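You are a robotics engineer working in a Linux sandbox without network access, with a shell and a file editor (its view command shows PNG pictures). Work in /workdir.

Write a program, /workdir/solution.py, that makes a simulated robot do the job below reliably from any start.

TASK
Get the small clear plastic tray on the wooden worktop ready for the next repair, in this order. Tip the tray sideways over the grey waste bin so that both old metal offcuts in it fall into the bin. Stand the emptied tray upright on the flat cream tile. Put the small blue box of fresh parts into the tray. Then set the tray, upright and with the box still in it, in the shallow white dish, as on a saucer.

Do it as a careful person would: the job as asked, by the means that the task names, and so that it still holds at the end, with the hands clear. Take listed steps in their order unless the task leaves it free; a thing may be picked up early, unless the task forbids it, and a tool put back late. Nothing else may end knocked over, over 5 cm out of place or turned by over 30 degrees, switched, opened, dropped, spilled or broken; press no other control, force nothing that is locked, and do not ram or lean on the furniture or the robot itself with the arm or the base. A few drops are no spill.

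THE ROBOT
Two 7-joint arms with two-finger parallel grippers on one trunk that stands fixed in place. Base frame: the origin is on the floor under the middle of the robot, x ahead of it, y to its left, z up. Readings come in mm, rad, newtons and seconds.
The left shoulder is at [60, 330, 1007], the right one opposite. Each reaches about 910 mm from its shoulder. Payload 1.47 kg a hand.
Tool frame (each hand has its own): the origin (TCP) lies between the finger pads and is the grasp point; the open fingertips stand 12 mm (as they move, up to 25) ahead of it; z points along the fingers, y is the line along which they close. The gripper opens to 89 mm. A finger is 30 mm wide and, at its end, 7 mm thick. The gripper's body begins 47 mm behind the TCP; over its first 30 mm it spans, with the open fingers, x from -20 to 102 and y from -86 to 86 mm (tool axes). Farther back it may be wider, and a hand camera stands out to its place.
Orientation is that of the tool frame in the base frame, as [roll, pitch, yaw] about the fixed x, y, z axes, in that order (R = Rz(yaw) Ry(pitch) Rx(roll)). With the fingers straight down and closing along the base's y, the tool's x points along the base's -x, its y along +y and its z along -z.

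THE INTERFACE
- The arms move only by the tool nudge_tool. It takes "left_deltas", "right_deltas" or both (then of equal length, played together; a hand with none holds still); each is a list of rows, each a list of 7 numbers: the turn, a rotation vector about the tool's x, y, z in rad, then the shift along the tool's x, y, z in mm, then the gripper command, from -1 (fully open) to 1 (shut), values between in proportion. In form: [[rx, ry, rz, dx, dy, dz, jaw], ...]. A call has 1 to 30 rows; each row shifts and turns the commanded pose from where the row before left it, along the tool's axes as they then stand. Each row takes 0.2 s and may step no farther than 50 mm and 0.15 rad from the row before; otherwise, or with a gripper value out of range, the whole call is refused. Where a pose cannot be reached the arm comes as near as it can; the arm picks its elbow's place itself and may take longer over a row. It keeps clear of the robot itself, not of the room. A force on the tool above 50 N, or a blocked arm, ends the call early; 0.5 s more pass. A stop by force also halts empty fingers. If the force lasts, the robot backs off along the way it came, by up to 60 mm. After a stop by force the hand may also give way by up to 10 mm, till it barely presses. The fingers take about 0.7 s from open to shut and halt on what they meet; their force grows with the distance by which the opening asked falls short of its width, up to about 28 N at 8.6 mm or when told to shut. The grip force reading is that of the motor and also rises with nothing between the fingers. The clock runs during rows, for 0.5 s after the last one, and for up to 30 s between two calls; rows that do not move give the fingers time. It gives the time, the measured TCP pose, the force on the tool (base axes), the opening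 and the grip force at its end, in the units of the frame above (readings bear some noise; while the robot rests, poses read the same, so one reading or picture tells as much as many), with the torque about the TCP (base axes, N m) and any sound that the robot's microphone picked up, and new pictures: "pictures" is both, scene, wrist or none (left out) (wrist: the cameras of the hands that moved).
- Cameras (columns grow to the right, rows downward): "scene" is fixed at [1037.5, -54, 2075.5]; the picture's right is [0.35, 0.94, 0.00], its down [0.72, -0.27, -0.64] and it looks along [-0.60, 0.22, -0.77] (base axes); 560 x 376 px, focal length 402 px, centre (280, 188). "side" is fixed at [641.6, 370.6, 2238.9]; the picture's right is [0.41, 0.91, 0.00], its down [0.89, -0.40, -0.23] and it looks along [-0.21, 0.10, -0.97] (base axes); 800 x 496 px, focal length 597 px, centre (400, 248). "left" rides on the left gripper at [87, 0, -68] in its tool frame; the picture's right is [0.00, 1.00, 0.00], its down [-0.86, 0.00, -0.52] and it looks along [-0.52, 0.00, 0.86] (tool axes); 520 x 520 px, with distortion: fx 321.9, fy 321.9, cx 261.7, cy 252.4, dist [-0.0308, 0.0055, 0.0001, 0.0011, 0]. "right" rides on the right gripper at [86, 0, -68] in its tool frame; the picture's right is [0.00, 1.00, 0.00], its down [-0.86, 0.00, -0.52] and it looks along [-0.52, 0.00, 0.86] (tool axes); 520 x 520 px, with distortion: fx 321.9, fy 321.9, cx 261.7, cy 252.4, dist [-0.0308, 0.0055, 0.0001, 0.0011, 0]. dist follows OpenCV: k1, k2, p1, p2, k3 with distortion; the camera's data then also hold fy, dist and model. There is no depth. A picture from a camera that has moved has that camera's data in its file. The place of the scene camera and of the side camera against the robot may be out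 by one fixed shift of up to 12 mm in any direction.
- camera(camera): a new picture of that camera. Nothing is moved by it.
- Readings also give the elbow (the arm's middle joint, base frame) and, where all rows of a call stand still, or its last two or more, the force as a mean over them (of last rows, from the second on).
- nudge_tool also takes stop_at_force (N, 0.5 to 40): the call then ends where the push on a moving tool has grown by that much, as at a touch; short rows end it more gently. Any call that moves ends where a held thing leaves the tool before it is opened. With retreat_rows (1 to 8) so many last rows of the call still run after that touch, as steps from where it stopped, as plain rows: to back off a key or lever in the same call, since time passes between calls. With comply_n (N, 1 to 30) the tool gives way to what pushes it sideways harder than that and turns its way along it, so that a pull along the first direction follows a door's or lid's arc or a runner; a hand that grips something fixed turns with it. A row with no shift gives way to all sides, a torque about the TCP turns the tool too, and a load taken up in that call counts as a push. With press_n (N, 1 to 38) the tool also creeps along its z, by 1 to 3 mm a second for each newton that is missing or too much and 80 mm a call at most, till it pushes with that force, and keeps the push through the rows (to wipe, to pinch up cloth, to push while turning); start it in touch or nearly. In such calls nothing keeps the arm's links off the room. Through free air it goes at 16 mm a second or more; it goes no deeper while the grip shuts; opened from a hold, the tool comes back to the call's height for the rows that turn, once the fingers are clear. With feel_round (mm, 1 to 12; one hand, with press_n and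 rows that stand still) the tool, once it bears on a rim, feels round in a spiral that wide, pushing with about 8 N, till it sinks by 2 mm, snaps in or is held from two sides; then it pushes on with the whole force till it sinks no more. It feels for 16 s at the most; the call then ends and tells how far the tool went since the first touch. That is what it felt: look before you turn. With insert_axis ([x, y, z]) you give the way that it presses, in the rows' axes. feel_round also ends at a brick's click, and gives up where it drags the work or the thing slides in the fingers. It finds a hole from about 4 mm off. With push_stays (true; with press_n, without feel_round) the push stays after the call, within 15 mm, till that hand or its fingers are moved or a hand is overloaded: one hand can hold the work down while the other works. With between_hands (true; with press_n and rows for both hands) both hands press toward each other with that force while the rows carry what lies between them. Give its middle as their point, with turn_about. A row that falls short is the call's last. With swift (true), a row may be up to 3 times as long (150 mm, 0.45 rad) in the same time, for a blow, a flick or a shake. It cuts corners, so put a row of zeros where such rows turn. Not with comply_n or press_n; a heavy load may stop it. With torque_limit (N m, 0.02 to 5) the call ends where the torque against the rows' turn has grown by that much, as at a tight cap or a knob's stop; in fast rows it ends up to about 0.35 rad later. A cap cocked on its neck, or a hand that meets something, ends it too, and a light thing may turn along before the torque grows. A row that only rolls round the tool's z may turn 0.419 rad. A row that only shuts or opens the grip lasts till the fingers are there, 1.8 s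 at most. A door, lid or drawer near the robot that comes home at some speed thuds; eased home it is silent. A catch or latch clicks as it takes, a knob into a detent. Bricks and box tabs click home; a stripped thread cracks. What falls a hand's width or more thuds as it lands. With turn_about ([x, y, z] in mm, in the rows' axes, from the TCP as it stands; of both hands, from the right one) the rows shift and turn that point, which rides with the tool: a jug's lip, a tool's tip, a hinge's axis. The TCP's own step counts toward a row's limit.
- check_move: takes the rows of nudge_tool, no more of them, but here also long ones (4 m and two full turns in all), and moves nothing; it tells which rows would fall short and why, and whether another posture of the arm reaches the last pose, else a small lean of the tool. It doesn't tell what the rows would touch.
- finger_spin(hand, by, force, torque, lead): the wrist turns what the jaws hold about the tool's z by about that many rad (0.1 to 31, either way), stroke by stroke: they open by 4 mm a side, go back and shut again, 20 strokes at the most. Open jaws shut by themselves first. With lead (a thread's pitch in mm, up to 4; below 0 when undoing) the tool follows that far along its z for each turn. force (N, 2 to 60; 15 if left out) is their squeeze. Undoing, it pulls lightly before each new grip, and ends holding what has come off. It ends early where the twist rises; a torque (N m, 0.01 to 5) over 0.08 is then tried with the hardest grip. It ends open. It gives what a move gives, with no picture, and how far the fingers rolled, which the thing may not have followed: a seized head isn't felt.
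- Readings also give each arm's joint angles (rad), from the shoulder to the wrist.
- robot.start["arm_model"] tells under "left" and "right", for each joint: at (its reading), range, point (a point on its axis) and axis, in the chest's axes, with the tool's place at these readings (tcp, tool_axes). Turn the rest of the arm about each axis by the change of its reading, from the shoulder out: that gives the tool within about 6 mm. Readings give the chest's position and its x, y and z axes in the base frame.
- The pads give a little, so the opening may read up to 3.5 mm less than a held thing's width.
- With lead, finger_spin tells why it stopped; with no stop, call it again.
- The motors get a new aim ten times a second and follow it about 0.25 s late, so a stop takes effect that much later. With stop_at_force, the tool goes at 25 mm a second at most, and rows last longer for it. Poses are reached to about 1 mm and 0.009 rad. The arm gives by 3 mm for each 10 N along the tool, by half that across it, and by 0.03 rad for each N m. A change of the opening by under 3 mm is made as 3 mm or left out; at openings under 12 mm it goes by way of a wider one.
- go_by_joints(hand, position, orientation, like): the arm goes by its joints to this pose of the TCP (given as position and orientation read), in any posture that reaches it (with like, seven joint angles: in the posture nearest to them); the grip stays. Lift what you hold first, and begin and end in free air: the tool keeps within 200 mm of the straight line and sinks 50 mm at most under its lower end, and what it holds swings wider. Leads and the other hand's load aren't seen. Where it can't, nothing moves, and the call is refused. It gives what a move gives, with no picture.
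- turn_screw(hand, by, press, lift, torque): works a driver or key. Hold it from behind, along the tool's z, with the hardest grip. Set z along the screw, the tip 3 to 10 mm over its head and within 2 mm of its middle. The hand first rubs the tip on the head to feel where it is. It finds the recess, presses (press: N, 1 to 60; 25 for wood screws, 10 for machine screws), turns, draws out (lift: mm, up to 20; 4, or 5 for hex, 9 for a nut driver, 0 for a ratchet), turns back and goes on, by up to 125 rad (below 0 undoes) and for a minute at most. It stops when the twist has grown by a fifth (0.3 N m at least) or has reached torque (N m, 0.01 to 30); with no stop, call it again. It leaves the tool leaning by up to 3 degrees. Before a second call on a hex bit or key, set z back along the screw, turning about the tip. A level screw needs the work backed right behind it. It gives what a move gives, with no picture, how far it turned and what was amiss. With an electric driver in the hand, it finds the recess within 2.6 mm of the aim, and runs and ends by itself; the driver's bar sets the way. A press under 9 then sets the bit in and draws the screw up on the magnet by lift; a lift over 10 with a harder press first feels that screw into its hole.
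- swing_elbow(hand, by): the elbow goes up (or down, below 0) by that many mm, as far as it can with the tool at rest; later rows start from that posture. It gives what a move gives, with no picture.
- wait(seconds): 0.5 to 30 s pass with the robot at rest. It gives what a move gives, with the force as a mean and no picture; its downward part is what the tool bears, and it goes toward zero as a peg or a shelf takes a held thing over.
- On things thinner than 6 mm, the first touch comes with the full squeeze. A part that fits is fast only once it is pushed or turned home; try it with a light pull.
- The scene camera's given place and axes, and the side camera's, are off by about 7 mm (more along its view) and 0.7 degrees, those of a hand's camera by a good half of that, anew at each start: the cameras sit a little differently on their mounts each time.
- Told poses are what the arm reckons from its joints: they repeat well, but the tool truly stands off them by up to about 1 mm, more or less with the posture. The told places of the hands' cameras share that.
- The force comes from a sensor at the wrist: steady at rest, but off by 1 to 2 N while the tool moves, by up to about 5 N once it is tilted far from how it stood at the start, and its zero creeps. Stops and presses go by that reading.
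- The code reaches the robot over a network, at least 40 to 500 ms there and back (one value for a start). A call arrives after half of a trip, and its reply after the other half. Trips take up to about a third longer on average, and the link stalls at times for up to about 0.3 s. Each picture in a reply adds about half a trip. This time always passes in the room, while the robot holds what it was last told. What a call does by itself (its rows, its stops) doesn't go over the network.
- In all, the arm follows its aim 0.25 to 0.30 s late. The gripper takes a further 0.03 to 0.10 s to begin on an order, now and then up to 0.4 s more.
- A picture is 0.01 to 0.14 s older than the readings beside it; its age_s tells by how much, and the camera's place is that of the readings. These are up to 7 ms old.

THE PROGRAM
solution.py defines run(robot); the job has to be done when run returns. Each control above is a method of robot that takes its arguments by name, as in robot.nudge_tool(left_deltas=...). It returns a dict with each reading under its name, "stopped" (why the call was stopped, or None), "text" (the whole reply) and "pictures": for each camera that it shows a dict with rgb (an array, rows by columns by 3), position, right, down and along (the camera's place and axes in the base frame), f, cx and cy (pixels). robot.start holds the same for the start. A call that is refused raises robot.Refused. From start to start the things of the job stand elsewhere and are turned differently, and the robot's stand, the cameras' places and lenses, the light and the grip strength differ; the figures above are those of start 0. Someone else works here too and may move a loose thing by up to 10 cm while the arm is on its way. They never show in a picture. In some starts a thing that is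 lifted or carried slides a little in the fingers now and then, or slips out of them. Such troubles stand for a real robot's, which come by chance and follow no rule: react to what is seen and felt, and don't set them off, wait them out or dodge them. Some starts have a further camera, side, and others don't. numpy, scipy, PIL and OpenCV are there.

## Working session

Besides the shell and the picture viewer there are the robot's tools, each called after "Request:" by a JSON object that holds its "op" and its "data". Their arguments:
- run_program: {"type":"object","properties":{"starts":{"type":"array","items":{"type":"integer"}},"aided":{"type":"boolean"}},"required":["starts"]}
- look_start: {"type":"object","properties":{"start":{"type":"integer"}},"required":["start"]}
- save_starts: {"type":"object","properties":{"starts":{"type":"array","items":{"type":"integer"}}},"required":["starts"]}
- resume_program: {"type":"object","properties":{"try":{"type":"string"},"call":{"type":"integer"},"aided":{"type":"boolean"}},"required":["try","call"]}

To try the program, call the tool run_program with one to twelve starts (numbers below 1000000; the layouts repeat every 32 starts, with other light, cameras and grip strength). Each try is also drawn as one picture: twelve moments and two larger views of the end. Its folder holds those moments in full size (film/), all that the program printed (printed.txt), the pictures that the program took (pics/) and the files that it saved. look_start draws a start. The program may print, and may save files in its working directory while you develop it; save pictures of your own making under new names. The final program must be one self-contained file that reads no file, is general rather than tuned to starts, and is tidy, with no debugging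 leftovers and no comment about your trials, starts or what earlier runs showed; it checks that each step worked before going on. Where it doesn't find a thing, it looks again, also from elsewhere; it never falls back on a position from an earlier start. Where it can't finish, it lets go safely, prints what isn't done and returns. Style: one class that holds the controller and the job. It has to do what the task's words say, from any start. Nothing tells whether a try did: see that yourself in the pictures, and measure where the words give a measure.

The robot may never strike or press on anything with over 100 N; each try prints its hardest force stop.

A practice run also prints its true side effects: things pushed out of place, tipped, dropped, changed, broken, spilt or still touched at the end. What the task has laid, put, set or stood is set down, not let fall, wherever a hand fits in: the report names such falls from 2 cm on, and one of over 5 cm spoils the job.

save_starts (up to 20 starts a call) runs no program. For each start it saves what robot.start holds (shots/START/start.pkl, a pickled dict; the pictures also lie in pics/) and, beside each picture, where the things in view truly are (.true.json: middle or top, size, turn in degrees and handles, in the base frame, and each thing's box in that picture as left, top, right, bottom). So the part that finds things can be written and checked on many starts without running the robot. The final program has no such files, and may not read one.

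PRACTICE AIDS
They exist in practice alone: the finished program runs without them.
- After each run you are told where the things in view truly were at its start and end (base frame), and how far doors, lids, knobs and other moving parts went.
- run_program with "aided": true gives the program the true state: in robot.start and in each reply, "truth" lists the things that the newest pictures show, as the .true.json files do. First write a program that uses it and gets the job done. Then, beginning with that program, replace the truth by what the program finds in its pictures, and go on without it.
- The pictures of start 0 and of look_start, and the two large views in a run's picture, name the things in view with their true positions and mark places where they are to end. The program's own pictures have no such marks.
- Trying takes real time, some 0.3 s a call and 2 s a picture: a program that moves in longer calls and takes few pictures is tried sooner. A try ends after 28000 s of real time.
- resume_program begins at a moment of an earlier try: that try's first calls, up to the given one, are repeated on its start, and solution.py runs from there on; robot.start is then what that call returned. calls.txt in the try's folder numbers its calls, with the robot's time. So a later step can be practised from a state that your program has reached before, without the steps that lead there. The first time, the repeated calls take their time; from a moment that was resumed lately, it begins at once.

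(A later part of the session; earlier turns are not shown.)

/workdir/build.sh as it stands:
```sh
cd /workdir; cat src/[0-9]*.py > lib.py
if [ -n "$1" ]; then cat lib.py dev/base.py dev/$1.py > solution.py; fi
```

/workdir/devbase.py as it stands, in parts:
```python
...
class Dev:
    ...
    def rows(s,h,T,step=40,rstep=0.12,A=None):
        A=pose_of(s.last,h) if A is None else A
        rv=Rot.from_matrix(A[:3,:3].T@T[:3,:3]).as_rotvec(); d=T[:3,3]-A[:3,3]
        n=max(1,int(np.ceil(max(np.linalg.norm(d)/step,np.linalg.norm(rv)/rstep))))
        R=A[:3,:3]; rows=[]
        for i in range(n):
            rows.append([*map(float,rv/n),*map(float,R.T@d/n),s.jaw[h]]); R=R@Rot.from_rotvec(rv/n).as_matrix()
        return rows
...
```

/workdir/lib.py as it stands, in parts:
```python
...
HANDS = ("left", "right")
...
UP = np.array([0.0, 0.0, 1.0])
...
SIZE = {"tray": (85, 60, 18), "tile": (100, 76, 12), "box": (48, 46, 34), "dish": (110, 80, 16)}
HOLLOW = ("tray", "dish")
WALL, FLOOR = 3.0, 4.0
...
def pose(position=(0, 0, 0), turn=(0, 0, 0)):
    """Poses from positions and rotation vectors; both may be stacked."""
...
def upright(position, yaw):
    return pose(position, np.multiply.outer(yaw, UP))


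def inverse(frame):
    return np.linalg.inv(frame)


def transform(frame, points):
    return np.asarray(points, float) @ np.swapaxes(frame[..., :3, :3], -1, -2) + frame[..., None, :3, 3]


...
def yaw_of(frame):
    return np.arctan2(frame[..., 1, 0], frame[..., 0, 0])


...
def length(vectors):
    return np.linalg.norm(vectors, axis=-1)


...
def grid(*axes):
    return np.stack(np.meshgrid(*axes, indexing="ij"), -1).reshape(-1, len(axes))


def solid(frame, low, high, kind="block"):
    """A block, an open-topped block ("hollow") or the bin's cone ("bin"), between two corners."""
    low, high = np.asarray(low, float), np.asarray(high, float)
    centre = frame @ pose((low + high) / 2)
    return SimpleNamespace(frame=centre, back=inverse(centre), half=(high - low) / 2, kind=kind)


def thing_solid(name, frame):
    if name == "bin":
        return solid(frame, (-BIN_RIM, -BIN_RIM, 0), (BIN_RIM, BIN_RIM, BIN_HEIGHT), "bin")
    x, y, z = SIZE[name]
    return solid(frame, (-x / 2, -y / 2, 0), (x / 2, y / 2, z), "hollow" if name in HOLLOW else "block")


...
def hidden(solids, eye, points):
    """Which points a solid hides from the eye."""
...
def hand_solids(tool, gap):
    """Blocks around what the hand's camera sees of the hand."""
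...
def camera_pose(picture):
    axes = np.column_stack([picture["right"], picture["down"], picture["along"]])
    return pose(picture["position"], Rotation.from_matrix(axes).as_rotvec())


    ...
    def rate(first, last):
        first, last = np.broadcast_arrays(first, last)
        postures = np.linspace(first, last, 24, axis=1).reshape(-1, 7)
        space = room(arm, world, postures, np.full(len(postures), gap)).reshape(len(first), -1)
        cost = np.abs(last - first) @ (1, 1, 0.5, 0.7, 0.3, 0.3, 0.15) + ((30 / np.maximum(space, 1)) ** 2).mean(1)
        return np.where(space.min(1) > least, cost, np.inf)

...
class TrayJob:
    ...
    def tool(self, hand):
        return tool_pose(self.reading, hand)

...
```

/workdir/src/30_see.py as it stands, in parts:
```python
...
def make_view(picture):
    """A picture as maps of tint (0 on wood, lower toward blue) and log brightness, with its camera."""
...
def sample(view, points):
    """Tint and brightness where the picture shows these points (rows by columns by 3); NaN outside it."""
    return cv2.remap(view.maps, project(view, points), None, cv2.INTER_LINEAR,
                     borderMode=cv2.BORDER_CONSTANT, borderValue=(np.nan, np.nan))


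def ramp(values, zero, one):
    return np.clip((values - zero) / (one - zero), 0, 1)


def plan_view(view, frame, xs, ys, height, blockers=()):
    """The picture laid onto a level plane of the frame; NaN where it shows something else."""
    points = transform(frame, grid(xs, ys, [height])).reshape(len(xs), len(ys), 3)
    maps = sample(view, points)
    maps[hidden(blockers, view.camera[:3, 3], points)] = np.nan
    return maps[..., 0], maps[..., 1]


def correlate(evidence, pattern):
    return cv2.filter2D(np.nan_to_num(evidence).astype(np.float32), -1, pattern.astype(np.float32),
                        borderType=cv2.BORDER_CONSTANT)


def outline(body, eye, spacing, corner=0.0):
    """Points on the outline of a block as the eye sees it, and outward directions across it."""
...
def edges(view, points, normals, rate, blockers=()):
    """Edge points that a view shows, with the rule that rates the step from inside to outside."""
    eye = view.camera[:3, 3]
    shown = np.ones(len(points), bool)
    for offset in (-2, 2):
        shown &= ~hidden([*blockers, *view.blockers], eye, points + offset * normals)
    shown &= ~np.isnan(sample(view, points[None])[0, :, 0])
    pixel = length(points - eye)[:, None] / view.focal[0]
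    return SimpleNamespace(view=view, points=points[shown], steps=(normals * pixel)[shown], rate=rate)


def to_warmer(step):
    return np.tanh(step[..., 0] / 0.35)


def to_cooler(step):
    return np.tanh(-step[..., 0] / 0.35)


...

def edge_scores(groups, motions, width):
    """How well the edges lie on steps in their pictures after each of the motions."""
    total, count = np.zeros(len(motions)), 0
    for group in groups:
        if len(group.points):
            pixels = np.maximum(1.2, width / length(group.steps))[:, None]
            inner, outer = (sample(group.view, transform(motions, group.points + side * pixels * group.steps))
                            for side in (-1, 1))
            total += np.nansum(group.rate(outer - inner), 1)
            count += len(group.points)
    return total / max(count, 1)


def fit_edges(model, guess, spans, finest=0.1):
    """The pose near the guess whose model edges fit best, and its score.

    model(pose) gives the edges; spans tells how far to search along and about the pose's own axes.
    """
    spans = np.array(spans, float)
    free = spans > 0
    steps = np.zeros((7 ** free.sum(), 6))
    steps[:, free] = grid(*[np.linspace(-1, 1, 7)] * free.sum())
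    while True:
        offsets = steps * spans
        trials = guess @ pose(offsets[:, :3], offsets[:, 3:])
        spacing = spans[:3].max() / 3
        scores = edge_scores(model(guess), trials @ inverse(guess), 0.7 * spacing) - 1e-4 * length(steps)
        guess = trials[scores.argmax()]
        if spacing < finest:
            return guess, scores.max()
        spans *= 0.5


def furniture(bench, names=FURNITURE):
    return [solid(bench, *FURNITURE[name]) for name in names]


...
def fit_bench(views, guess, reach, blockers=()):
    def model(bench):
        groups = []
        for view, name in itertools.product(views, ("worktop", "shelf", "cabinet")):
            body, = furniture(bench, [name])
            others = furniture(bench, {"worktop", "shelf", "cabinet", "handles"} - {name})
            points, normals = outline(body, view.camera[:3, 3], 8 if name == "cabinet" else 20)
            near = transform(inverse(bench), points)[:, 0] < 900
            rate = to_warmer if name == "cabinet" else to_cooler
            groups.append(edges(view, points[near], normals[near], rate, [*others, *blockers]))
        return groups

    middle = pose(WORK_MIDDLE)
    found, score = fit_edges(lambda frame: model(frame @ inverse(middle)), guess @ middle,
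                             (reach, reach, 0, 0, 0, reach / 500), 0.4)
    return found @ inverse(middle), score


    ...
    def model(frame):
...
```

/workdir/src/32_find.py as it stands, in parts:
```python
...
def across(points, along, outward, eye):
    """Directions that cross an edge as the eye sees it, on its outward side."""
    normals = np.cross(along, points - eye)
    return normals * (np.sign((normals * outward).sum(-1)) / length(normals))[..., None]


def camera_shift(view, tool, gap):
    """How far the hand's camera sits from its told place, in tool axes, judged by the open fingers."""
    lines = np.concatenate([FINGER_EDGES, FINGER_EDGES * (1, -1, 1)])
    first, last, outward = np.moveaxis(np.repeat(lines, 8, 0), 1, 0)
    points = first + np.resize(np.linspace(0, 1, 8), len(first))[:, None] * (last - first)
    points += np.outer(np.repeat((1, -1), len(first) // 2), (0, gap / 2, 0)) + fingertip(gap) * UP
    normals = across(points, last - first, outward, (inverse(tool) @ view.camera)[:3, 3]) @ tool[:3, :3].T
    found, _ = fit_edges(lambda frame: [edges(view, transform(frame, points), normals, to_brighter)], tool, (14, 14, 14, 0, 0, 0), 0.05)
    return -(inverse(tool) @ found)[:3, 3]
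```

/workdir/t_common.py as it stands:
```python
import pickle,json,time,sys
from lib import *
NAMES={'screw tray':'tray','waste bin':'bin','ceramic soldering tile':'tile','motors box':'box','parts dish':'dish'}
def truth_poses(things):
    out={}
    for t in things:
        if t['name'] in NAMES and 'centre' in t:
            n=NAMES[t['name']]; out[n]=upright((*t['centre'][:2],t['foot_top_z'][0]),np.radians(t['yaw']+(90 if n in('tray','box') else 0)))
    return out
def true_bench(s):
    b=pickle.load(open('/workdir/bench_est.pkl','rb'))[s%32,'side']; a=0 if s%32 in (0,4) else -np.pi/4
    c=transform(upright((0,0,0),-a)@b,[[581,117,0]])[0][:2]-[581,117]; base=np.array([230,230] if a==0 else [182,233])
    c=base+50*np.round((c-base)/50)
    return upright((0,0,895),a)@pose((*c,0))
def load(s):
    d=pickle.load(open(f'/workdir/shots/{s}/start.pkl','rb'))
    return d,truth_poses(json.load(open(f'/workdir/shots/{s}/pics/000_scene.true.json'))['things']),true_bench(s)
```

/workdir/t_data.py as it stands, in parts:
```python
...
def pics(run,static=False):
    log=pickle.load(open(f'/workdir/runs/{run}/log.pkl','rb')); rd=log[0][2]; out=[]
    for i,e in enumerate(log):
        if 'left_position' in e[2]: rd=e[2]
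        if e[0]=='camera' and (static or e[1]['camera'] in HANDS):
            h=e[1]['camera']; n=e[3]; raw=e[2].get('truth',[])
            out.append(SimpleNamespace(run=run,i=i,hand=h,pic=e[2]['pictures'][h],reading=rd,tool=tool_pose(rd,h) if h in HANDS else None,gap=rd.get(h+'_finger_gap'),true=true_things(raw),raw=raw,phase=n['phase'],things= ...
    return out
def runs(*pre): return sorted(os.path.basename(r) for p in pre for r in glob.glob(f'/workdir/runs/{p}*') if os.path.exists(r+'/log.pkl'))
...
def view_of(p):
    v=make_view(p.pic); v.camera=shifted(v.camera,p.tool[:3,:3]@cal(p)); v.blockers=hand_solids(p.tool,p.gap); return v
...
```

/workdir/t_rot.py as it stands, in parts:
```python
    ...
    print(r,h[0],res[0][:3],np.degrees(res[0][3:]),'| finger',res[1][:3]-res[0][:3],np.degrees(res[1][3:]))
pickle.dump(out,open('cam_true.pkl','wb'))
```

View /workdir/view/m.png

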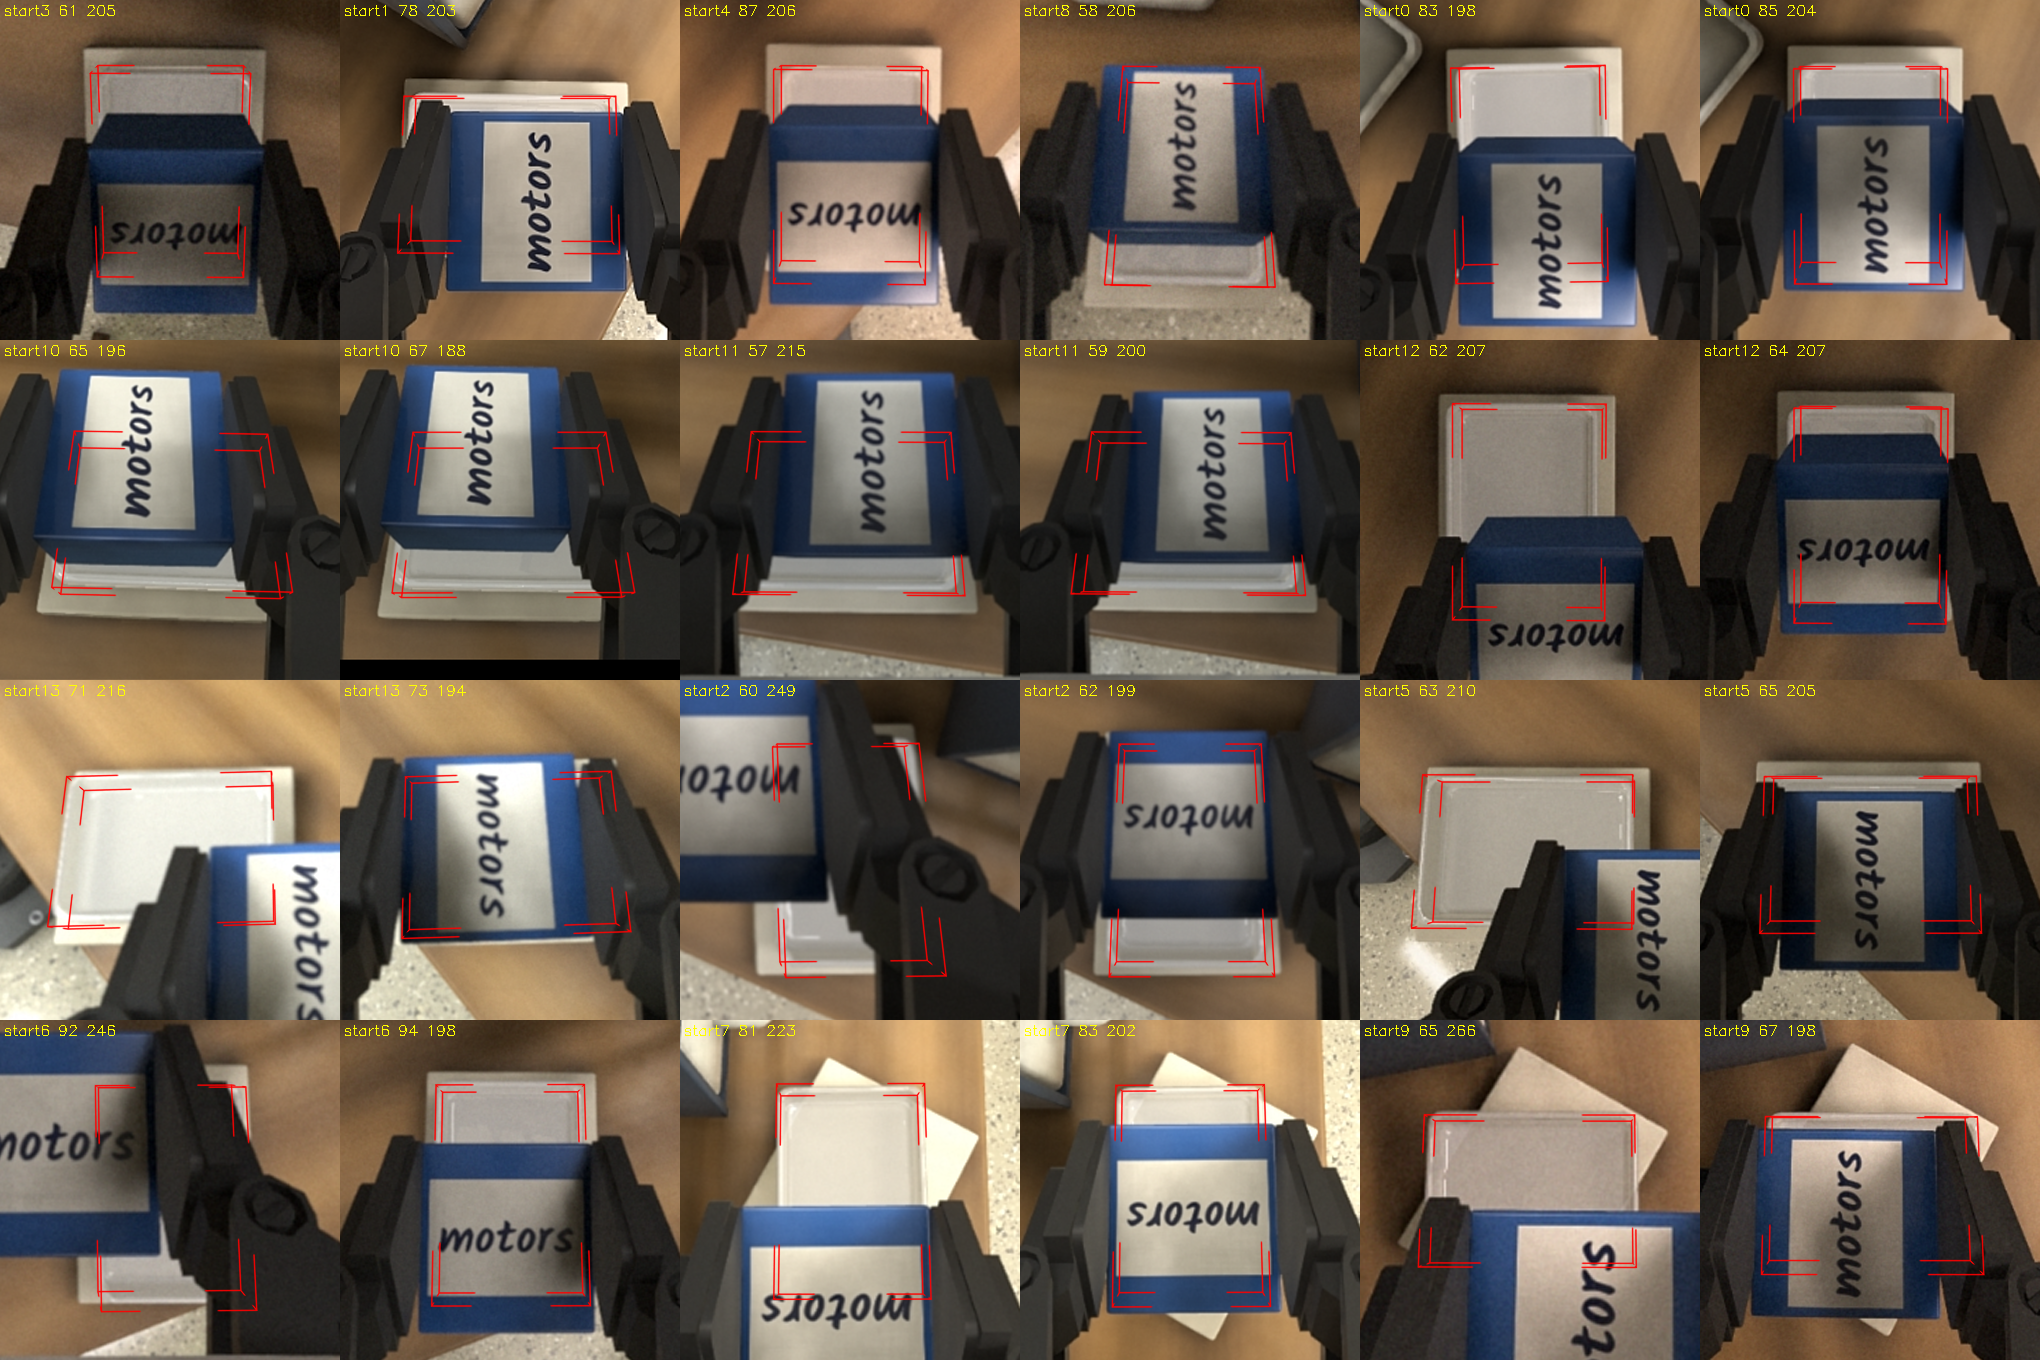

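```bash
cd /workdir && export OMP_NUM_THREADS=1 OPENBLAS_NUM_THREADS=1 && python - <<'E'
s=open('src/30_see.py').read()
old=s[s.index('def fit_edges'):s.index('def furniture')]
new='''def fit_edges(model, guess, spans, finest=0.1):
    """The pose near the guess whose model edges fit best; where they tell nothing, it keeps to the guess.

    model(pose) gives the edges; spans tells how far to search along and about the pose's own axes.
    """
    spans = np.array(spans, float)
    free = spans > 0
    steps = np.zeros((7 ** free.sum(), 6))
    steps[:, free] = grid(*[np.linspace(-1, 1, 7)] * free.sum())
    found, shares, scale = guess, np.zeros(6), 1.0
    while scale * spans.max() > 1.5 * finest:
        tried = shares + scale * steps
        trials = guess @ pose((tried * spans)[:, :3], (tried * spans)[:, 3:])
        rates = edge_rates(model(found), trials @ inverse(found), 0.25 * scale * spans.max())
        best = (rates.sum(1) - 3 * length(tried) ** 2).argmax()
        found, shares, scale = trials[best], tried[best], scale / 2
    return found


'''
s=s.replace(old,new)
old=s[s.index('def edge_scores'):s.index('def fit_edges')]
new='''def edge_rates(groups, motions=np.eye(4)[None], width=0.0):
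    """How well each edge point lies on a step in its picture, after each of the motions."""
    rates = [np.zeros((len(motions), 0))]
    for group in groups:
        if len(group.points):
            pixels = np.maximum(1.3, width / length(group.steps))[:, None]
            inner, outer = (sample(group.view, transform(motions, group.points + side * pixels * group.steps))
                            for side in (-1, 1))
            rates.append(np.nan_to_num(group.rate(outer - inner)))
    return np.hstack(rates)


'''
s=s.replace(old,new)
s=s.replace('''    found, score = fit_edges(lambda frame: model(frame @ inverse(middle)), guess @ middle,
                             (reach, reach, 0, 0, 0, reach / 500), 0.4)
    return found @ inverse(middle), score''','''    found = fit_edges(lambda frame: model(frame @ inverse(middle)), guess @ middle, (reach, reach, 0, 0, 0, reach / 500), 0.4)
    return found @ inverse(middle)''')
s=s.replace('''    shown &= ~np.isnan(sample(view, points[None])[0, :, 0])
''','''    if len(points):
        shown &= ~np.isnan(sample(view, points[None])[0, :, 0])
''')
open('src/30_see.py','w').write(s)
s=open('src/32_find.py').read()
s=s.replace('found, _ = fit_edges','found = fit_edges')
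s+='''

def rim(name, frame, eye, inset):
    """Points along the top of a hollow thing's wall, so far in from its outside, and outward directions."""
    x, y, z = SIZE[name]
    points, outward = [], []
    for out, reach, run in (((1, 0, 0), x / 2, y / 2), ((-1, 0, 0), x / 2, y / 2), ((0, 1, 0), y / 2, x / 2), ((0, -1, 0), y / 2, x / 2)):
        along = np.arange(CORNER - run, run - CORNER, SPACING)
        points.append(np.multiply(out, reach - inset) + np.outer(along, np.cross(UP, out)) + z * UP)
        outward.append(np.tile(out, (len(along), 1)))
    points, outward = transform(frame, np.concatenate(points)), np.concatenate(outward) @ frame[:3, :3].T
    return points, across(points, np.cross(frame[:3, 2], outward), outward, eye)


CORNER, SPACING = 6.0, 3.0
'''
open('src/32_find.py','w').write(s)
E
sh build.sh; cat > t_dbg.py <<'E'
from t_data import *
import matplotlib; matplotlib.use('Agg'); import matplotlib.pyplot as plt
E
python t_dbg.py; cat > t_prof.py <<'E'
from t_data import *
# mean profiles across the tray's rim by context, with poses from the truth and the truth-based camera
ct=pickle.load(open('cam_true.pkl','rb')); o=np.linspace(-8,6,29); R={}
for r in runs('013','012_start1','012_start4','012_start8','009_start3'):
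    for p in pics(r):
        if 'tray' not in p.true or (r,p.hand) not in ct or p.true['tray'].tilt>1: continue
        v=make_view(p.pic); x=ct[r,p.hand]; v.camera=p.tool@pose(x[:3],x[3:])@inverse(p.tool)@v.camera; v.blockers=hand_solids(p.tool,p.gap); eye=v.camera[:3,3]
        F=p.true['tray'].frame; z=F[2,3]-895
        ctx='hand' if p.held and p.held.name=='tray' else 'tile' if abs(z-12)<1.5 else 'dish' if abs(z-4)<1.5 else 'wood'
        if length(F[:3,3]-eye)>230: continue
        bl=[thing_solid('box',p.true['box'].frame)] if 'box' in p.true else []
        rgb=cv2.GaussianBlur(p.pic['rgb'].astype(np.float32),(0,0),.8)+6; v2=SimpleNamespace(**vars(v)); v2.maps=np.dstack([np.log(rgb[...,1]/rgb[...,2]),np.log(rgb[...,0]/rgb[...,1])])
        P,N=rim('tray',F,eye,0); ok=np.ones(len(P),bool)
        for d in (-8,0,6): ok&=~hidden(v.blockers+bl,eye,P+d*N)
        if ctx=='tile' and 'tile' in p.true: ok&=hidden([thing_solid('tile',p.true['tile'].frame)],eye,eye+(P+5*N-eye)*1.5)
        Q=P[:,None]+o[None,:,None]*N[:,None]; pr=np.dstack([sample(v,Q),sample(v2,Q)]); ok&=~np.isnan(pr).any((1,2))
        out=(P-F[:3,3])@F[:3,:3]; side=np.where(np.abs(out[:,0])>42,np.sign(out[:,0]),2*np.sign(out[:,1]))
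        for s in (-2,-1,1,2):
            m=ok&(side==s)
            if m.sum()<5: continue
            near=N[m][:,2].mean()<-0.1
            a=pr[m].mean(0); 
            k=np.argmax([a[13+d,1]-(a[9+d,1]+a[17+d,1])/2 for d in range(-3,4)])-3
            a=np.roll(a,-k,0); R.setdefault((ctx,near),[]).append((a-a[13],k))
np.set_printoptions(precision=0,linewidth=220)
print(' '*22,o[3:-3:2])
for k in sorted(R):
    A=np.array([a for a,_ in R[k]]); print(k,len(A),'shift',np.mean([b for _,b in R[k]])/2)
    for c,n in enumerate(('tint','light','G/B','R/G')):
        if c>1 and k[0]!='tile': continue
        print(f'   {n:6s}',*[f'{q}%'+str((100*np.percentile(A[:,3:-3:2,c],q,axis=0)).round().astype(int).tolist()).replace(',','') for q in (15,50,85)])
E
python t_prof.py
```

```text
                       [-6. -6. -4. -4. -2. -2. -0.  0.  2.  2.  4.  4.]
('hand', np.False_) 251 shift 0.01593625498007968
   tint   15%[-1 -1 0 0 0 0 1 1 -2 -2 -2 -2] 50%[0 2 3 3 1 0 7 32 37 36 35 34] 85%[4 5 7 7 3 0 15 47 56 56 55 56]
   light  15%[-18 -24 -28 -29 -14 0 -42 -110 -118 -115 -113 -115] 50%[-2 -8 -11 -13 -5 0 -25 -63 -69 -69 -68 -68] 85%[6 1 -2 -3 3 0 -13 -35 -36 -35 -36 -35]
('tile', np.False_) 27 shift 0.1111111111111111
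   tint   15%[0 1 1 2 0 0 2 6 9 8 8 7] 50%[1 2 2 3 1 0 4 9 11 11 11 13] 85%[2 3 5 5 2 0 5 13 16 17 17 17]
   light  15%[-14 -19 -22 -22 -11 0 -16 -36 -46 -46 -45 -46] 50%[-11 -11 -14 -16 -7 0 -8 -17 -18 -19 -16 -15] 85%[-6 -6 -5 -6 -1 0 -3 -4 -2 -1 1 -1]
   G/B    15%[0 0 1 1 0 0 1 5 6 6 6 7] 50%[1 1 2 2 1 0 3 7 8 8 8 9] 85%[1 2 4 4 1 0 3 10 12 13 13 12]
   R/G    15%[0 0 0 0 0 0 0 1 2 2 1 0] 50%[0 0 1 1 0 0 1 3 3 4 3 4] 85%[1 1 1 2 1 0 2 4 4 5 5 5]
('tile', np.True_) 1 shift -0.5
   tint   15%[1 1 1 1 1 0 2 7 9 11 16 16] 50%[1 1 1 1 1 0 2 7 9 11 16 16] 85%[1 1 1 1 1 0 2 7 9 11 16 16]
   light  15%[-3 -2 -2 -2 -2 0 -9 -26 -19 -20 -35 -34] 50%[-3 -2 -2 -2 -2 0 -9 -26 -19 -20 -35 -34] 85%[-3 -2 -2 -2 -2 0 -9 -26 -19 -20 -35 -34]
   G/B    15%[1 1 1 1 1 0 1 5 6 7 11 11] 50%[1 1 1 1 1 0 1 5 6 7 11 11] 85%[1 1 1 1 1 0 1 5 6 7 11 11]
   R/G    15%[1 1 0 1 0 0 1 2 3 4 5 5] 50%[1 1 0 1 0 0 1 2 3 4 5 5] 85%[1 1 0 1 0 0 1 2 3 4 5 5]
('wood', np.False_) 63 shift -0.1349206349206349
   tint   15%[-1 0 1 0 -1 0 7 30 41 42 42 41] 50%[0 1 3 3 0 0 9 37 50 52 52 52] 85%[3 5 7 7 2 0 17 47 57 61 60 61]
   light  15%[-20 -25 -33 -33 -12 0 -32 -83 -87 -87 -85 -85] 50%[-10 -12 -14 -14 -4 0 -24 -63 -67 -67 -66 -67] 85%[-1 -3 -7 -6 3 0 -12 -43 -47 -47 -46 -47]
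('wood', np.True_) 6 shift 1.25
   tint   15%[2 2 2 2 1 0 3 9 13 17 26 45] 50%[2 2 2 2 1 0 3 11 15 18 31 50] 85%[3 3 3 3 2 0 4 12 16 20 35 56]
   light  15%[-17 -17 -18 -20 -18 0 -16 -36 -41 -36 -61 -86] 50%[-6 -6 -6 -6 -5 0 -15 -33 -35 -33 -56 -74] 85%[-3 -3 -3 -4 1 0 -12 -28 -31 -31 -47 -62]Traceback (most recent call last):
  File "/workdir/t_dbg.py", line 2, in <module>
    import matplotlib; matplotlib.use('Agg'); import matplotlib.pyplot as plt
    ^^^^^^^^^^^^^^^^^
ModuleNotFoundError: No module named 'matplotlib'
```

```bash
cd /workdir && export OMP_NUM_THREADS=1 OPENBLAS_NUM_THREADS=1 && python - <<'E'
s=open('src/30_see.py').read()
old=s[s.index('def to_warmer'):s.index('def edge_rates')]
new='''def rule(tint, light):
    """Rates a step by how much warmer and brighter it goes, from -1 to 1."""
    return lambda step: np.tanh(tint * step[..., 0] + light * step[..., 1])


TO_WARMER, TO_COOLER, TO_BRIGHTER = rule(2.9, 0), rule(-2.9, 0), rule(0, 1.25)
# The way out from a pale thing on wood, from the tray on something pale, and from within a wall to its lit top.
OFF_PALE, OFF_TRAY, ONTO_RIM = rule(2.5, -1), rule(7, -3), rule(0, 5)


def any_step(step):
    return np.tanh(np.hypot(step[..., 0], step[..., 1]) / 0.3)


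'''
s=s.replace(old,new).replace('to_warmer','TO_WARMER').replace('to_cooler','TO_COOLER')
open('src/30_see.py','w').write(s)
s=open('src/32_find.py').read()
s=s.replace('to_brighter','TO_BRIGHTER')
s+='''

def thing_edges(view, name, frame, blockers, off=OFF_PALE):
    """A thing's outline and, if it is hollow, the inner edge of its rim."""
    x, y, z = SIZE[name]
    eye, hollow = view.camera[:3, 3], name in HOLLOW
    body = solid(frame, (-x / 2, -y / 2, 3 * hollow), (x / 2, y / 2, z))
    groups = [edges(view, *outline(body, eye, SPACING, CORNER * hollow), TO_WARMER if name == "box" else off, blockers)]
    if hollow:
        groups.append(edges(view, *rim(name, frame, eye, WALL), ONTO_RIM, blockers))
    return groups


def sighting(view, name, frame, blockers, off=OFF_PALE):
    """How well a thing at this pose suits the picture, and how much of it is in view."""
    groups = thing_edges(view, name, frame, blockers, off)
    rates, (x, y, _) = edge_rates(groups[:1])[0], SIZE[name]
    local = transform(inverse(frame), groups[0].points)[:, :2] / (x, y)
    sides = np.argmax(np.hstack([local, -local]), 1)
    means = [rates[sides == side].mean() for side in range(4) if (sides == side).sum() >= 5]
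    return SimpleNamespace(name=name, frame=frame, sides=len(means), score=(min(means) + rates.mean()) / 2 if means else 0.0,
                           share=len(rates) * SPACING / (2 * (x + y)), rim=edge_rates(groups[1:]))


def fit_thing(view, name, guess, reach, blockers, off=OFF_PALE):
    frame = fit_edges(lambda frame: thing_edges(view, name, frame, blockers, off), guess, (reach, reach, 0, 0, 0, reach / 50))
    return sighting(view, name, frame, blockers, off)


def search_thing(view, name, bench, blockers):
    """The likeliest poses of a thing on the worktop, roughly: where a patch of its colour and size lies on wood."""
    cell, (x, y, z) = 4, SIZE[name]
    xs, ys, span = np.arange(0, 900, cell), np.arange(0, 600, cell), np.arange(-84, 85, cell)
    tint, light = plan_view(view, bench, xs, ys, 0.7 * z, [*blockers, *view.blockers])
    pale = ramp(tint, -0.25, -0.45) * ramp(light, -0.6, -0.2)
    own = ramp(tint, -0.95, -1.3) if name == "box" else pale * ramp(tint, -1.2, -0.9)
    inside = own - (ramp(tint, -0.35, -0.2) if name == "box" else 1 - own)
    yaws, scores = np.arange(0, np.pi / (2 if name == "box" else 1), np.pi / 18), []
    for yaw in yaws:
        local = grid(span, span, [0]) @ upright((0, 0, 0), yaw)[:3, :3]
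        beyond = (np.abs(local[:, :2]) - (x / 2, y / 2)).max(1).reshape(len(span), -1)
        core, ring = ramp(beyond, 2, -2) * (beyond > -20), ramp(np.abs(beyond - 9), 7, 4)
        scores.append(correlate(inside, core / core.sum()) - correlate(own, ring / ring.sum()))
    best, poses = np.max(scores, 0), []
    for _ in range(4):
        i, j = np.unravel_index(best.argmax(), best.shape)
        if best[i, j] > 0.15:
            poses.append(bench @ upright((xs[i], ys[j], 0), yaws[np.argmax(np.array(scores)[:, i, j])]))
        best[length(grid(xs - xs[i], ys - ys[j])).reshape(best.shape) < 0.6 * x] = 0
    return poses
'''
open('src/32_find.py','w').write(s)
E
sh build.sh; cat > t_fit.py <<'E'
from t_data import *
rng=np.random.default_rng(0); rows=[]
ct=pickle.load(open('cam_true.pkl','rb'))
for r in runs('013','012_start1','012_start4','012_start8','009_start3'):
    for p in pics(r):
        v=view_of(p); eye=v.camera[:3,3]
        if len(sys.argv)>1 and (r,p.hand) in ct: x=ct[r,p.hand]; v.camera=p.tool@pose(x[:3],x[3:])@inverse(p.tool)@camera_pose(p.pic)
        T={n:t.frame for n,t in p.true.items()}; allT={**p.things,**T}
        if p.held:
            allT[p.held.name]=p.tool@inverse(p.held.grip)
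            if p.held.load is not None: allT['box']=allT['tray']@p.held.load
        for n in SIZE:
            if n not in T or p.held and (n==p.held.name or n=='box' and p.held.load is not None) or p.true[n].tilt>1: continue
            F=T[n]; z=round(F[2,3]-895); bl=[thing_solid(m,f) for m,f in allT.items() if m!=n]+furniture(p.bench,['cabinet','shelf','handles'])
            off=OFF_TRAY if n=='tray' and z>2 else OFF_PALE
            g=F@upright((*rng.normal(0,1.5,2),0),rng.normal(0,.02)); s=fit_thing(v,n,g,6,bl,off)
            if s.sides==0: continue
            e=(inverse(F)@s.frame); wrong=fit_thing(v,n,F@upright((*rng.permutation([rng.choice([-1,1])*rng.uniform(12,40),0]),0),0),6,bl,off)
            rows.append((r,p.i,n,z if n in('tray','box') else 0,bool(p.held),length(F[:3,3]-eye),s.share,s.sides,s.score,e[0,3],e[1,3],np.degrees(yaw_of(e)),wrong.score if wrong.sides>=3 else np.nan))
pickle.dump(rows,open('rows.pkl','wb'))
import collections
G=collections.defaultdict(list)
for w in rows: G[w[2],min((0,4,8,12,16),key=lambda z:abs(z-w[3])),'<190' if w[5]<190 else '<280' if w[5]<280 else 'far',w[7]>=3].append(w[5:])
for k in sorted(G):
    a=np.array(G[k]); e=np.hypot(a[:,4],a[:,5])
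    print(f'{str(k):34s} n{len(a):3d} score',np.percentile(a[:,3],[0,5,50]),'err',np.percentile(e,[50,90,100]).round(1),'yaw',np.percentile(abs(a[:,6]),[50,90,100]).round(1),'wrong',np.nanpercentile(a[:,7],[90,100]) if k[3] and not np.isnan(a[:,7]).all() else '')
E
time python t_fit.py
```

```text
('box', 0, '<190', False)          n  3 score [0.99 0.99 0.99] err [0.7 1.1 1.2] yaw [0.7 1.  1.1] wrong 
('box', 0, '<190', True)           n  6 score [0.94 0.94 0.95] err [2.  2.1 2.2] yaw [0.4 1.2 1.5] wrong [0.24 0.25]
('box', 0, '<280', False)          n  3 score [0.97 0.97 0.99] err [4.1 4.2 4.2] yaw [0.9 2.7 3.1] wrong 
('box', 0, '<280', True)           n 56 score [0.83 0.9  0.97] err [2.  3.2 5.7] yaw [0.4 0.8 1.2] wrong [0.36 0.97]
('box', 0, 'far', False)           n 17 score [0.78 0.86 0.97] err [1.7 3.8 5.2] yaw [0.9 2.2 2.8] wrong 
('box', 0, 'far', True)            n 61 score [0.89 0.93 0.98] err [2.  3.8 6.1] yaw [0.5 1.4 3.4] wrong [0.31 0.97]
('box', 8, '<280', False)          n  1 score [0.77 0.77 0.77] err [2.1 2.1 2.1] yaw [0.8 0.8 0.8] wrong 
('box', 8, '<280', True)           n  6 score [0.56 0.57 0.63] err [1.8 2.3 2.4] yaw [0.3 0.4 0.5] wrong [0.27 0.28]
('box', 8, 'far', True)            n  3 score [0.64 0.65 0.73] err [3.2 5.1 5.5] yaw [0.2 0.3 0.3] wrong [0.21 0.22]
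('box', 16, '<190', False)         n  2 score [0.92 0.92 0.94] err [1.  1.  1.1] yaw [0.3 0.4 0.4] wrong 
('box', 16, '<190', True)          n 12 score [0.24 0.26 0.66] err [1.3 2.5 3. ] yaw [0.2 0.6 0.7] wrong [0.16 0.25]
('box', 16, '<280', False)         n  4 score [0.89 0.89 0.91] err [3.1 4.1 4.2] yaw [0.6 1.6 1.8] wrong 
('box', 16, '<280', True)          n 16 score [0.56 0.63 0.81] err [2.1 3.4 3.7] yaw [0.4 0.9 1. ] wrong [0.31 0.5 ]
('box', 16, 'far', True)           n  9 score [0.59 0.59 0.75] err [1.6 2.8 3.7] yaw [0.2 0.4 0.8] wrong [0.25 0.3 ]
('dish', 0, '<190', False)         n  3 score [0.75 0.77 0.91] err [1.4 2.1 2.2] yaw [0.8 1.  1.1] wrong 
('dish', 0, '<190', True)          n  4 score [0.6  0.63 0.85] err [1.7 2.4 2.6] yaw [0.5 1.  1.1] wrong [0.29 0.3 ]
('dish', 0, '<280', False)         n 25 score [0.6  0.76 0.9 ] err [2.2 3.7 4.6] yaw [0.4 1.1 2. ] wrong 
('dish', 0, '<280', True)          n 85 score [0.58 0.7  0.86] err [2.  3.7 5. ] yaw [0.4 0.9 1.3] wrong [0.29 0.42]
('dish', 0, 'far', False)          n 33 score [0.75 0.76 0.87] err [2.1 4.1 4.8] yaw [0.7 1.6 3. ] wrong 
('dish', 0, 'far', True)           n145 score [0.59 0.7  0.84] err [2.5 4.7 7.6] yaw [0.4 1.1 3.4] wrong [0.27 0.84]
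('tile', 0, '<190', True)          n  4 score [0.62 0.63 0.69] err [1.9 2.6 2.7] yaw [0.4 0.6 0.6] wrong [0.2  0.21]
('tile', 0, '<280', False)         n 57 score [0.21 0.59 0.86] err [2.4 4.1 7.1] yaw [0.6 1.2 2.8] wrong 
('tile', 0, '<280', True)          n 47 score [0.26 0.53 0.78] err [1.7 3.3 4.2] yaw [0.4 0.9 1. ] wrong [0.23 0.86]
('tile', 0, 'far', False)          n 32 score [0.33 0.71 0.87] err [2.8 4.6 9. ] yaw [0.5 1.2 2.1] wrong 
('tile', 0, 'far', True)           n 67 score [0.33 0.38 0.78] err [2.  4.3 6.4] yaw [0.3 0.6 1.3] wrong [0.23 0.76]
('tray', 0, '<190', False)         n  2 score [0.87 0.87 0.87] err [2.1 2.2 2.2] yaw [0.3 0.6 0.6] wrong 
('tray', 0, '<190', True)          n 10 score [0.64 0.64 0.84] err [1.2 1.9 2.1] yaw [0.1 0.5 0.7] wrong [0.22 0.23]
('tray', 0, '<280', False)         n  1 score [0.55 0.55 0.55] err [1.8 1.8 1.8] yaw [0.5 0.5 0.5] wrong 
('tray', 0, '<280', True)          n 22 score [0.65 0.66 0.81] err [1.3 2.7 4.3] yaw [0.2 0.6 0.7] wrong [0.24 0.26]
('tray', 0, 'far', False)          n  1 score [0.93 0.93 0.93] err [1. 1. 1.] yaw [0.2 0.2 0.2] wrong 
('tray', 0, 'far', True)           n 16 score [0.37 0.61 0.82] err [1.7 4.  4.7] yaw [0.4 0.5 0.6] wrong [0.23 0.28]
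('tray', 4, '<280', False)         n  2 score [0.45 0.48 0.72] err [10.1 10.3 10.4] yaw [1.7 1.9 1.9] wrong 
('tray', 4, '<280', True)          n  3 score [0.86 0.87 0.96] err [1.1 2.3 2.6] yaw [0.3 0.6 0.6] wrong [0.67 0.79]
('tray', 4, 'far', False)          n  3 score [0.87 0.87 0.92] err [ 2.6  9.2 10.8] yaw [0.5 1.4 1.6] wrong 
('tray', 4, 'far', True)           n  2 score [0.94 0.94 0.96] err [0.9 1.3 1.4] yaw [0.2 0.2 0.2] wrong [0.39 0.43]
('tray', 12, '<190', False)        n  3 score [0.63 0.64 0.7 ] err [1.4 2.5 2.8] yaw [0.7 1.  1.1] wrong 
('tray', 12, '<190', True)         n  9 score [0.42 0.43 0.55] err [1.1 2.1 2.8] yaw [0.4 0.6 0.8] wrong [0.28 0.35]
('tray', 12, '<280', False)        n 23 score [0.28 0.56 0.8 ] err [2.4 4.  7.9] yaw [0.5 0.9 1.4] wrong 
('tray', 12, '<280', True)         n 35 score [0.17 0.24 0.53] err [2.  4.9 7.1] yaw [0.3 1.  1.5] wrong [0.19 0.26]
('tray', 12, 'far', False)         n  4 score [0.42 0.43 0.58] err [4.  7.5 8.3] yaw [0.3 0.7 0.7] wrong 
('tray', 12, 'far', True)          n 20 score [0.28 0.32 0.55] err [2.  4.6 9.2] yaw [0.4 0.8 1.1] wrong [0.24 0.35]
('tray', 16, '<190', True)         n  2 score [-0.1  -0.05  0.39] err [2. 2. 2.] yaw [0.1 0.1 0.2] wrong 
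real	1m7.425s
user	1m7.051s
sys	0m0.300s
```

```bash
cd /workdir && export OMP_NUM_THREADS=1 OPENBLAS_NUM_THREADS=1 && cat > t_dbg.py <<'E'
from t_data import *
ct=pickle.load(open('cam_true.pkl','rb'))
for r in ('013_start12','013_start10','013_start2'):
    print(r)
    for p in pics(r):
        if p.held: continue
        v=view_of(p); eye=v.camera[:3,3]; line=''
        T={n:t.frame for n,t in p.true.items()}; allT={**p.things,**T}
        for n in SIZE:
            if n not in T or abs(T[n][2,3]-895)>1: continue
            F=T[n]; bl=[thing_solid(m,f) for m,f in allT.items() if m!=n]+furniture(p.bench,['cabinet','shelf','handles'])
            s=fit_thing(v,n,F,6,bl)
            if s.sides<4: continue
            e=s.frame[:3,3]-F[:3,3]; line+=f' {n} d{length(F[:3,3]-eye):.0f} {e[:2].round(1)}'
        print(p.i,p.hand[0],p.tool[:3,3].round(),'x',p.tool[:3,0].round(1),line)
E
python t_dbg.py
```

```text
013_start12
6 r [ 521. -204. 1230.] x [0.8 0.2 0.6]  tray d516 [-1.3  3.1] tile d480 [0.8 4.3] box d522 [0.7 3.8] dish d560 [-0.8  4.4]
11 r [ 684.  -94. 1013.] x [-0.1  0.5  0.9]  tray d257 [-2.1  3.4]
13 r [672. -18. 967.] x [-0.1  0.5  0.9] 
45 r [ 650. -263. 1047.] x [0.1 0.5 0.9]  box d369 [-1.   5.4] dish d384 [-1.9  5.8]
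49 r [ 761.  -97. 1060.] x [0.4 0.8 0.5]  box d272 [-0.2  3.8] dish d294 [-0.8  4.4]
51 r [783. -58. 981.] x [0.4 0.7 0.5]  box d199 [0.1 3.6]
72 r [ 677. -157. 1100.] x [ 0.8 -0.2  0.5]  tile d312 [0.5 3.7] dish d353 [0.6 4.5]
77 r [ 666. -217. 1052.] x [0.2 0.7 0.6]  tile d275 [-1.   4.1] dish d345 [-2.2  4.9]
79 r [ 682. -160.  982.] x [0.2 0.7 0.6] 
101 r [ 796. -148. 1067.] x [0.5 0.6 0.6]  dish d293 [-0.1  5.3]
013_start10
6 r [ 729. -263. 1167.] x [ 0.9 -0.1  0.4]  tray d446 [4.7 0.7] tile d371 [1.  1.8] box d498 [4.6 2.1] dish d416 [ 2.4 -1. ]
11 r [ 544.  -68. 1021.] x [ 0.6 -0.   0.8]  tray d243 [ 1.2 -0.1] tile d317 [ 0.7 -1.7] box d292 [ 3.3 -0.1] dish d374 [ 3.2 -2.8]
13 r [613. -71. 965.] x [ 0.6 -0.   0.8]  tray d172 [1.2 0.8] tile d239 [ 0.1 -0.2] box d219 [2.2 0.4]
46 r [ 640. -141. 1046.] x [ 0.5 -0.4  0.8]  dish d329 [ 1.9 -3.2]
53 r [ 630.  -35. 1007.] x [0.2 0.3 0.9]  box d245 [1.3 2.5]
55 r [682.  31. 976.] x [0.2 0.3 0.9]  box d183 [0.2 2.2]
75 r [ 638. -288. 1030.] x [0.2 0.3 0.9]  dish d391 [2.8 2.4]
79 r [ 712. -277. 1052.] x [0.5 0.6 0.6]  tile d263 [0.6 1.8] dish d330 [2.1 1. ]
81 r [ 749. -233.  983.] x [0.5 0.6 0.6]  dish d240 [1.3 0.2]
102 r [ 798. -158. 1056.] x [0.7 0.4 0.6] 
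013_start2
5 r [ 615. -104. 1239.] x [0.4 0.8 0.5]  tray d531 [-3.3  2.4] box d450 [-0.5  1. ] dish d472 [-2.   0.7]
10 r [ 866. -154.  981.] x [ 0.4 -0.2  0.9] 
12 r [ 885. -164.  968.] x [ 0.5 -0.2  0.9] 
43 r [ 784. -414. 1041.] x [0.2 0.5 0.9]  dish d451 [-0.1  0.6]
48 r [ 594. -205. 1038.] x [0.3 0.6 0.8]  box d261 [-0.6  2.3] dish d351 [-3.   0.7]
50 r [ 624. -142.  980.] x [0.3 0.6 0.8]  box d194 [-0.6  2.3] dish d267 [-3.   1.2]
69 r [ 767. -380. 1068.] x [0.3 0.6 0.8]  dish d427 [-1.6 -0.9]
74 r [ 729. -322. 1052.] x [ 0.7 -0.3  0.6]  tile d267 [0.2 1.3]
76 r [ 783. -344.  983.] x [ 0.7 -0.3  0.6] 
98 r [ 777. -130. 1066.] x [0.4 0.6 0.6]  dish d283 [-0.8  1.5]
```

```bash
cd /workdir && export OMP_NUM_THREADS=1 OPENBLAS_NUM_THREADS=1 && grep held runs/013_start12/dev.txt | head -12; cat > t_dbg.py <<'E'
from t_data import *
# per run: explain position errors by camera shift (3), rotation (3), base offset (2)
rows=[]
for r in runs('013','012_start1','012_start4','012_start8','009_start3'):
    A=[];B=[];hs=[]
    ps=pics(r); h=max(HANDS,key=lambda h:sum(p.hand==h for p in ps))
    for p in ps:
        if p.hand!=h: continue
        v=view_of(p); eye=v.camera[:3,3]
        T={n:t.frame for n,t in p.true.items()}; allT={**p.things,**T}
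        if p.held: allT[p.held.name]=p.tool@inverse(p.held.grip)
        for n in SIZE:
            if n not in T or abs(T[n][2,3]-895)>1 or p.held and p.held.name==n: continue
            F=T[n]; bl=[thing_solid(m,f) for m,f in allT.items() if m!=n]+furniture(p.bench,['cabinet','shelf','handles'])
            s=fit_thing(v,n,F,6,bl)
            if s.sides<4 or s.score<.6: continue
            c=F[:3,3]+UP*SIZE[n][2]*.8; ray=(c-eye)/(c-eye)[2]; Pj=np.eye(3)[:2]-np.outer(ray[:2],UP); R=p.tool[:3,:3]
            J=np.hstack([Pj@R,Pj@np.cross(R.T,c-p.tool[:3,3]).T,np.eye(2),Pj[:,2:]])
            A.append(J);B.append(s.frame[:2,3]-F[:2,3]); rows.append((r,p.i,n,p.tool,eye,c,B[-1]))
    A=np.concatenate(A);B=np.concatenate(B); out=f'{r[4:]:8s} {h[0]} n{len(B)//2} rms {B.std():.1f}/{np.sqrt((B**2).mean()):.1f}'
    for name,sig in (('rot',[.3]*3+[.01]*3+[1e-3]*3),('rot+base',[.3]*3+[.01]*3+[5,5,5])):
        x=np.linalg.lstsq(np.vstack([A,np.diag(.7/np.array(sig))]),np.append(B,np.zeros(9)),rcond=None)[0]
        out+=f' | {name} {np.sqrt(((A@x-B)**2).mean()):.2f} {np.degrees(x[3:6])} {x[6:].round(1) if "base" in name else ""}'
    print(out)
pickle.dump(rows,open('rows2.pkl','wb'))
E
python t_dbg.py
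```

```text
[18]   held tray d [-0.7  1.5  0.4] dyaw 0 tilt 0 vs 0 gap 2.7
[20]   held tray d [-0.2 -0.1  0.2] dyaw 0 tilt 0 vs 0 gap 2.7
[22]   held tray d [1.1 1.6 1.5] dyaw 0 tilt 0 vs 0 gap 2.7
[26]   held tray d [ 5.  -4.2  1.2] dyaw -24 tilt 129 vs 130 gap 2.7
[28]   held tray d [ 0.7 -0.3  2.2] dyaw -1 tilt 2 vs 0 gap 2.7
[31]   held tray d [-0.5 -0.  -1.4] dyaw 0 tilt 2 vs 0 gap 2.7
[33]   held tray d [-6.4 -1.1  2.9] dyaw -0 tilt 0 vs 0 gap 2.7
[35]   held tray d [-6.9 -1.3  4.5] dyaw 0 tilt 4 vs 0 gap 2.7
[58]   held box d [1.1 2.2 1.3] dyaw -0 tilt 3 vs 0 gap 44.8
[60]   held box d [0.8 1.  4.3] dyaw 0 tilt 7 vs 0 gap 44.8
[62]   held box d [ 1.1 -1.6 -0.1] dyaw -0 tilt 7 vs 0 gap 44.8
[64]   held box d [-0.7  0.8  0.7] dyaw -0 tilt 7 vs 0 gap 44.8
start3   r n21 rms 1.4/1.6 | rot 0.55 [-0.24  0.16  0.44]  | rot+base 0.53 [-0.25  0.13  0.41] [ 0.5  0.1 -0.1]
start1   r n20 rms 1.1/1.4 | rot 0.68 [-0.16 -0.22  0.5 ]  | rot+base 0.40 [-0.04 -0.04  0.35] [ 0.2 -1.1 -1.6]
start4   l n26 rms 0.8/0.8 | rot 0.70 [-0.07  0.09  0.03]  | rot+base 0.66 [-0.02  0.23  0.03] [ 0.1 -0.3 -1. ]
start8   r n14 rms 2.6/2.7 | rot 1.27 [ 0.27 -0.31  0.42]  | rot+base 0.49 [ 0.12 -0.09  0.54] [-1.4  1.4 -1.6]
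start0   l n30 rms 2.4/2.4 | rot 0.72 [-0.66 -0.04 -0.03]  | rot+base 0.51 [-0.62  0.08 -0.04] [ 0.1 -0.9 -1.5]
start10  r n28 rms 1.8/2.0 | rot 0.62 [-0.31  0.42  0.5 ]  | rot+base 0.59 [-0.3   0.47  0.53] [-0.5  0.1 -0.2]
start11  r n24 rms 1.2/1.3 | rot 1.11 [-0.06 -0.02 -0.08]  | rot+base 0.75 [-0.12 -0.21  0.  ] [ 0.1  2.8 -0.6]
start12  r n20 rms 2.6/3.3 | rot 1.23 [ 0.52  0.08 -0.6 ]  | rot+base 0.69 [ 0.11  0.04 -0.09] [-0.6  3.5  0. ]
start13  r n20 rms 0.7/0.9 | rot 0.56 [ 0.12 -0.14  0.26]  | rot+base 0.49 [ 0.01 -0.2   0.19] [ 0.9  0.8 -0.5]
start2   r n18 rms 1.6/1.6 | rot 0.73 [ 0.24 -0.09  0.07]  | rot+base 0.54 [ 0.1  -0.08  0.12] [-0.5  1.6 -1.5]
start5   r n23 rms 1.0/1.0 | rot 0.59 [0.11 0.03 0.26]  | rot+base 0.56 [0.08 0.14 0.29] [ 0.1  0.2 -1.2]
start6   r n36 rms 1.0/1.6 | rot 0.63 [0.11 0.06 0.29]  | rot+base 0.57 [-0.08  0.05  0.3 ] [ 0.2  1.8 -0.4]
start7   r n29 rms 1.5/1.6 | rot 1.04 [ 0.3  -0.13 -0.15]  | rot+base 0.70 [ 0.02  0.01 -0.09] [-1.5  1.1 -1.4]
start9   r n28 rms 2.4/2.4 | rot 0.88 [-0.49 -0.08  0.28]  | rot+base 0.72 [-0.42 -0.25  0.11] [ 1.2 -0.9  0.1]
```

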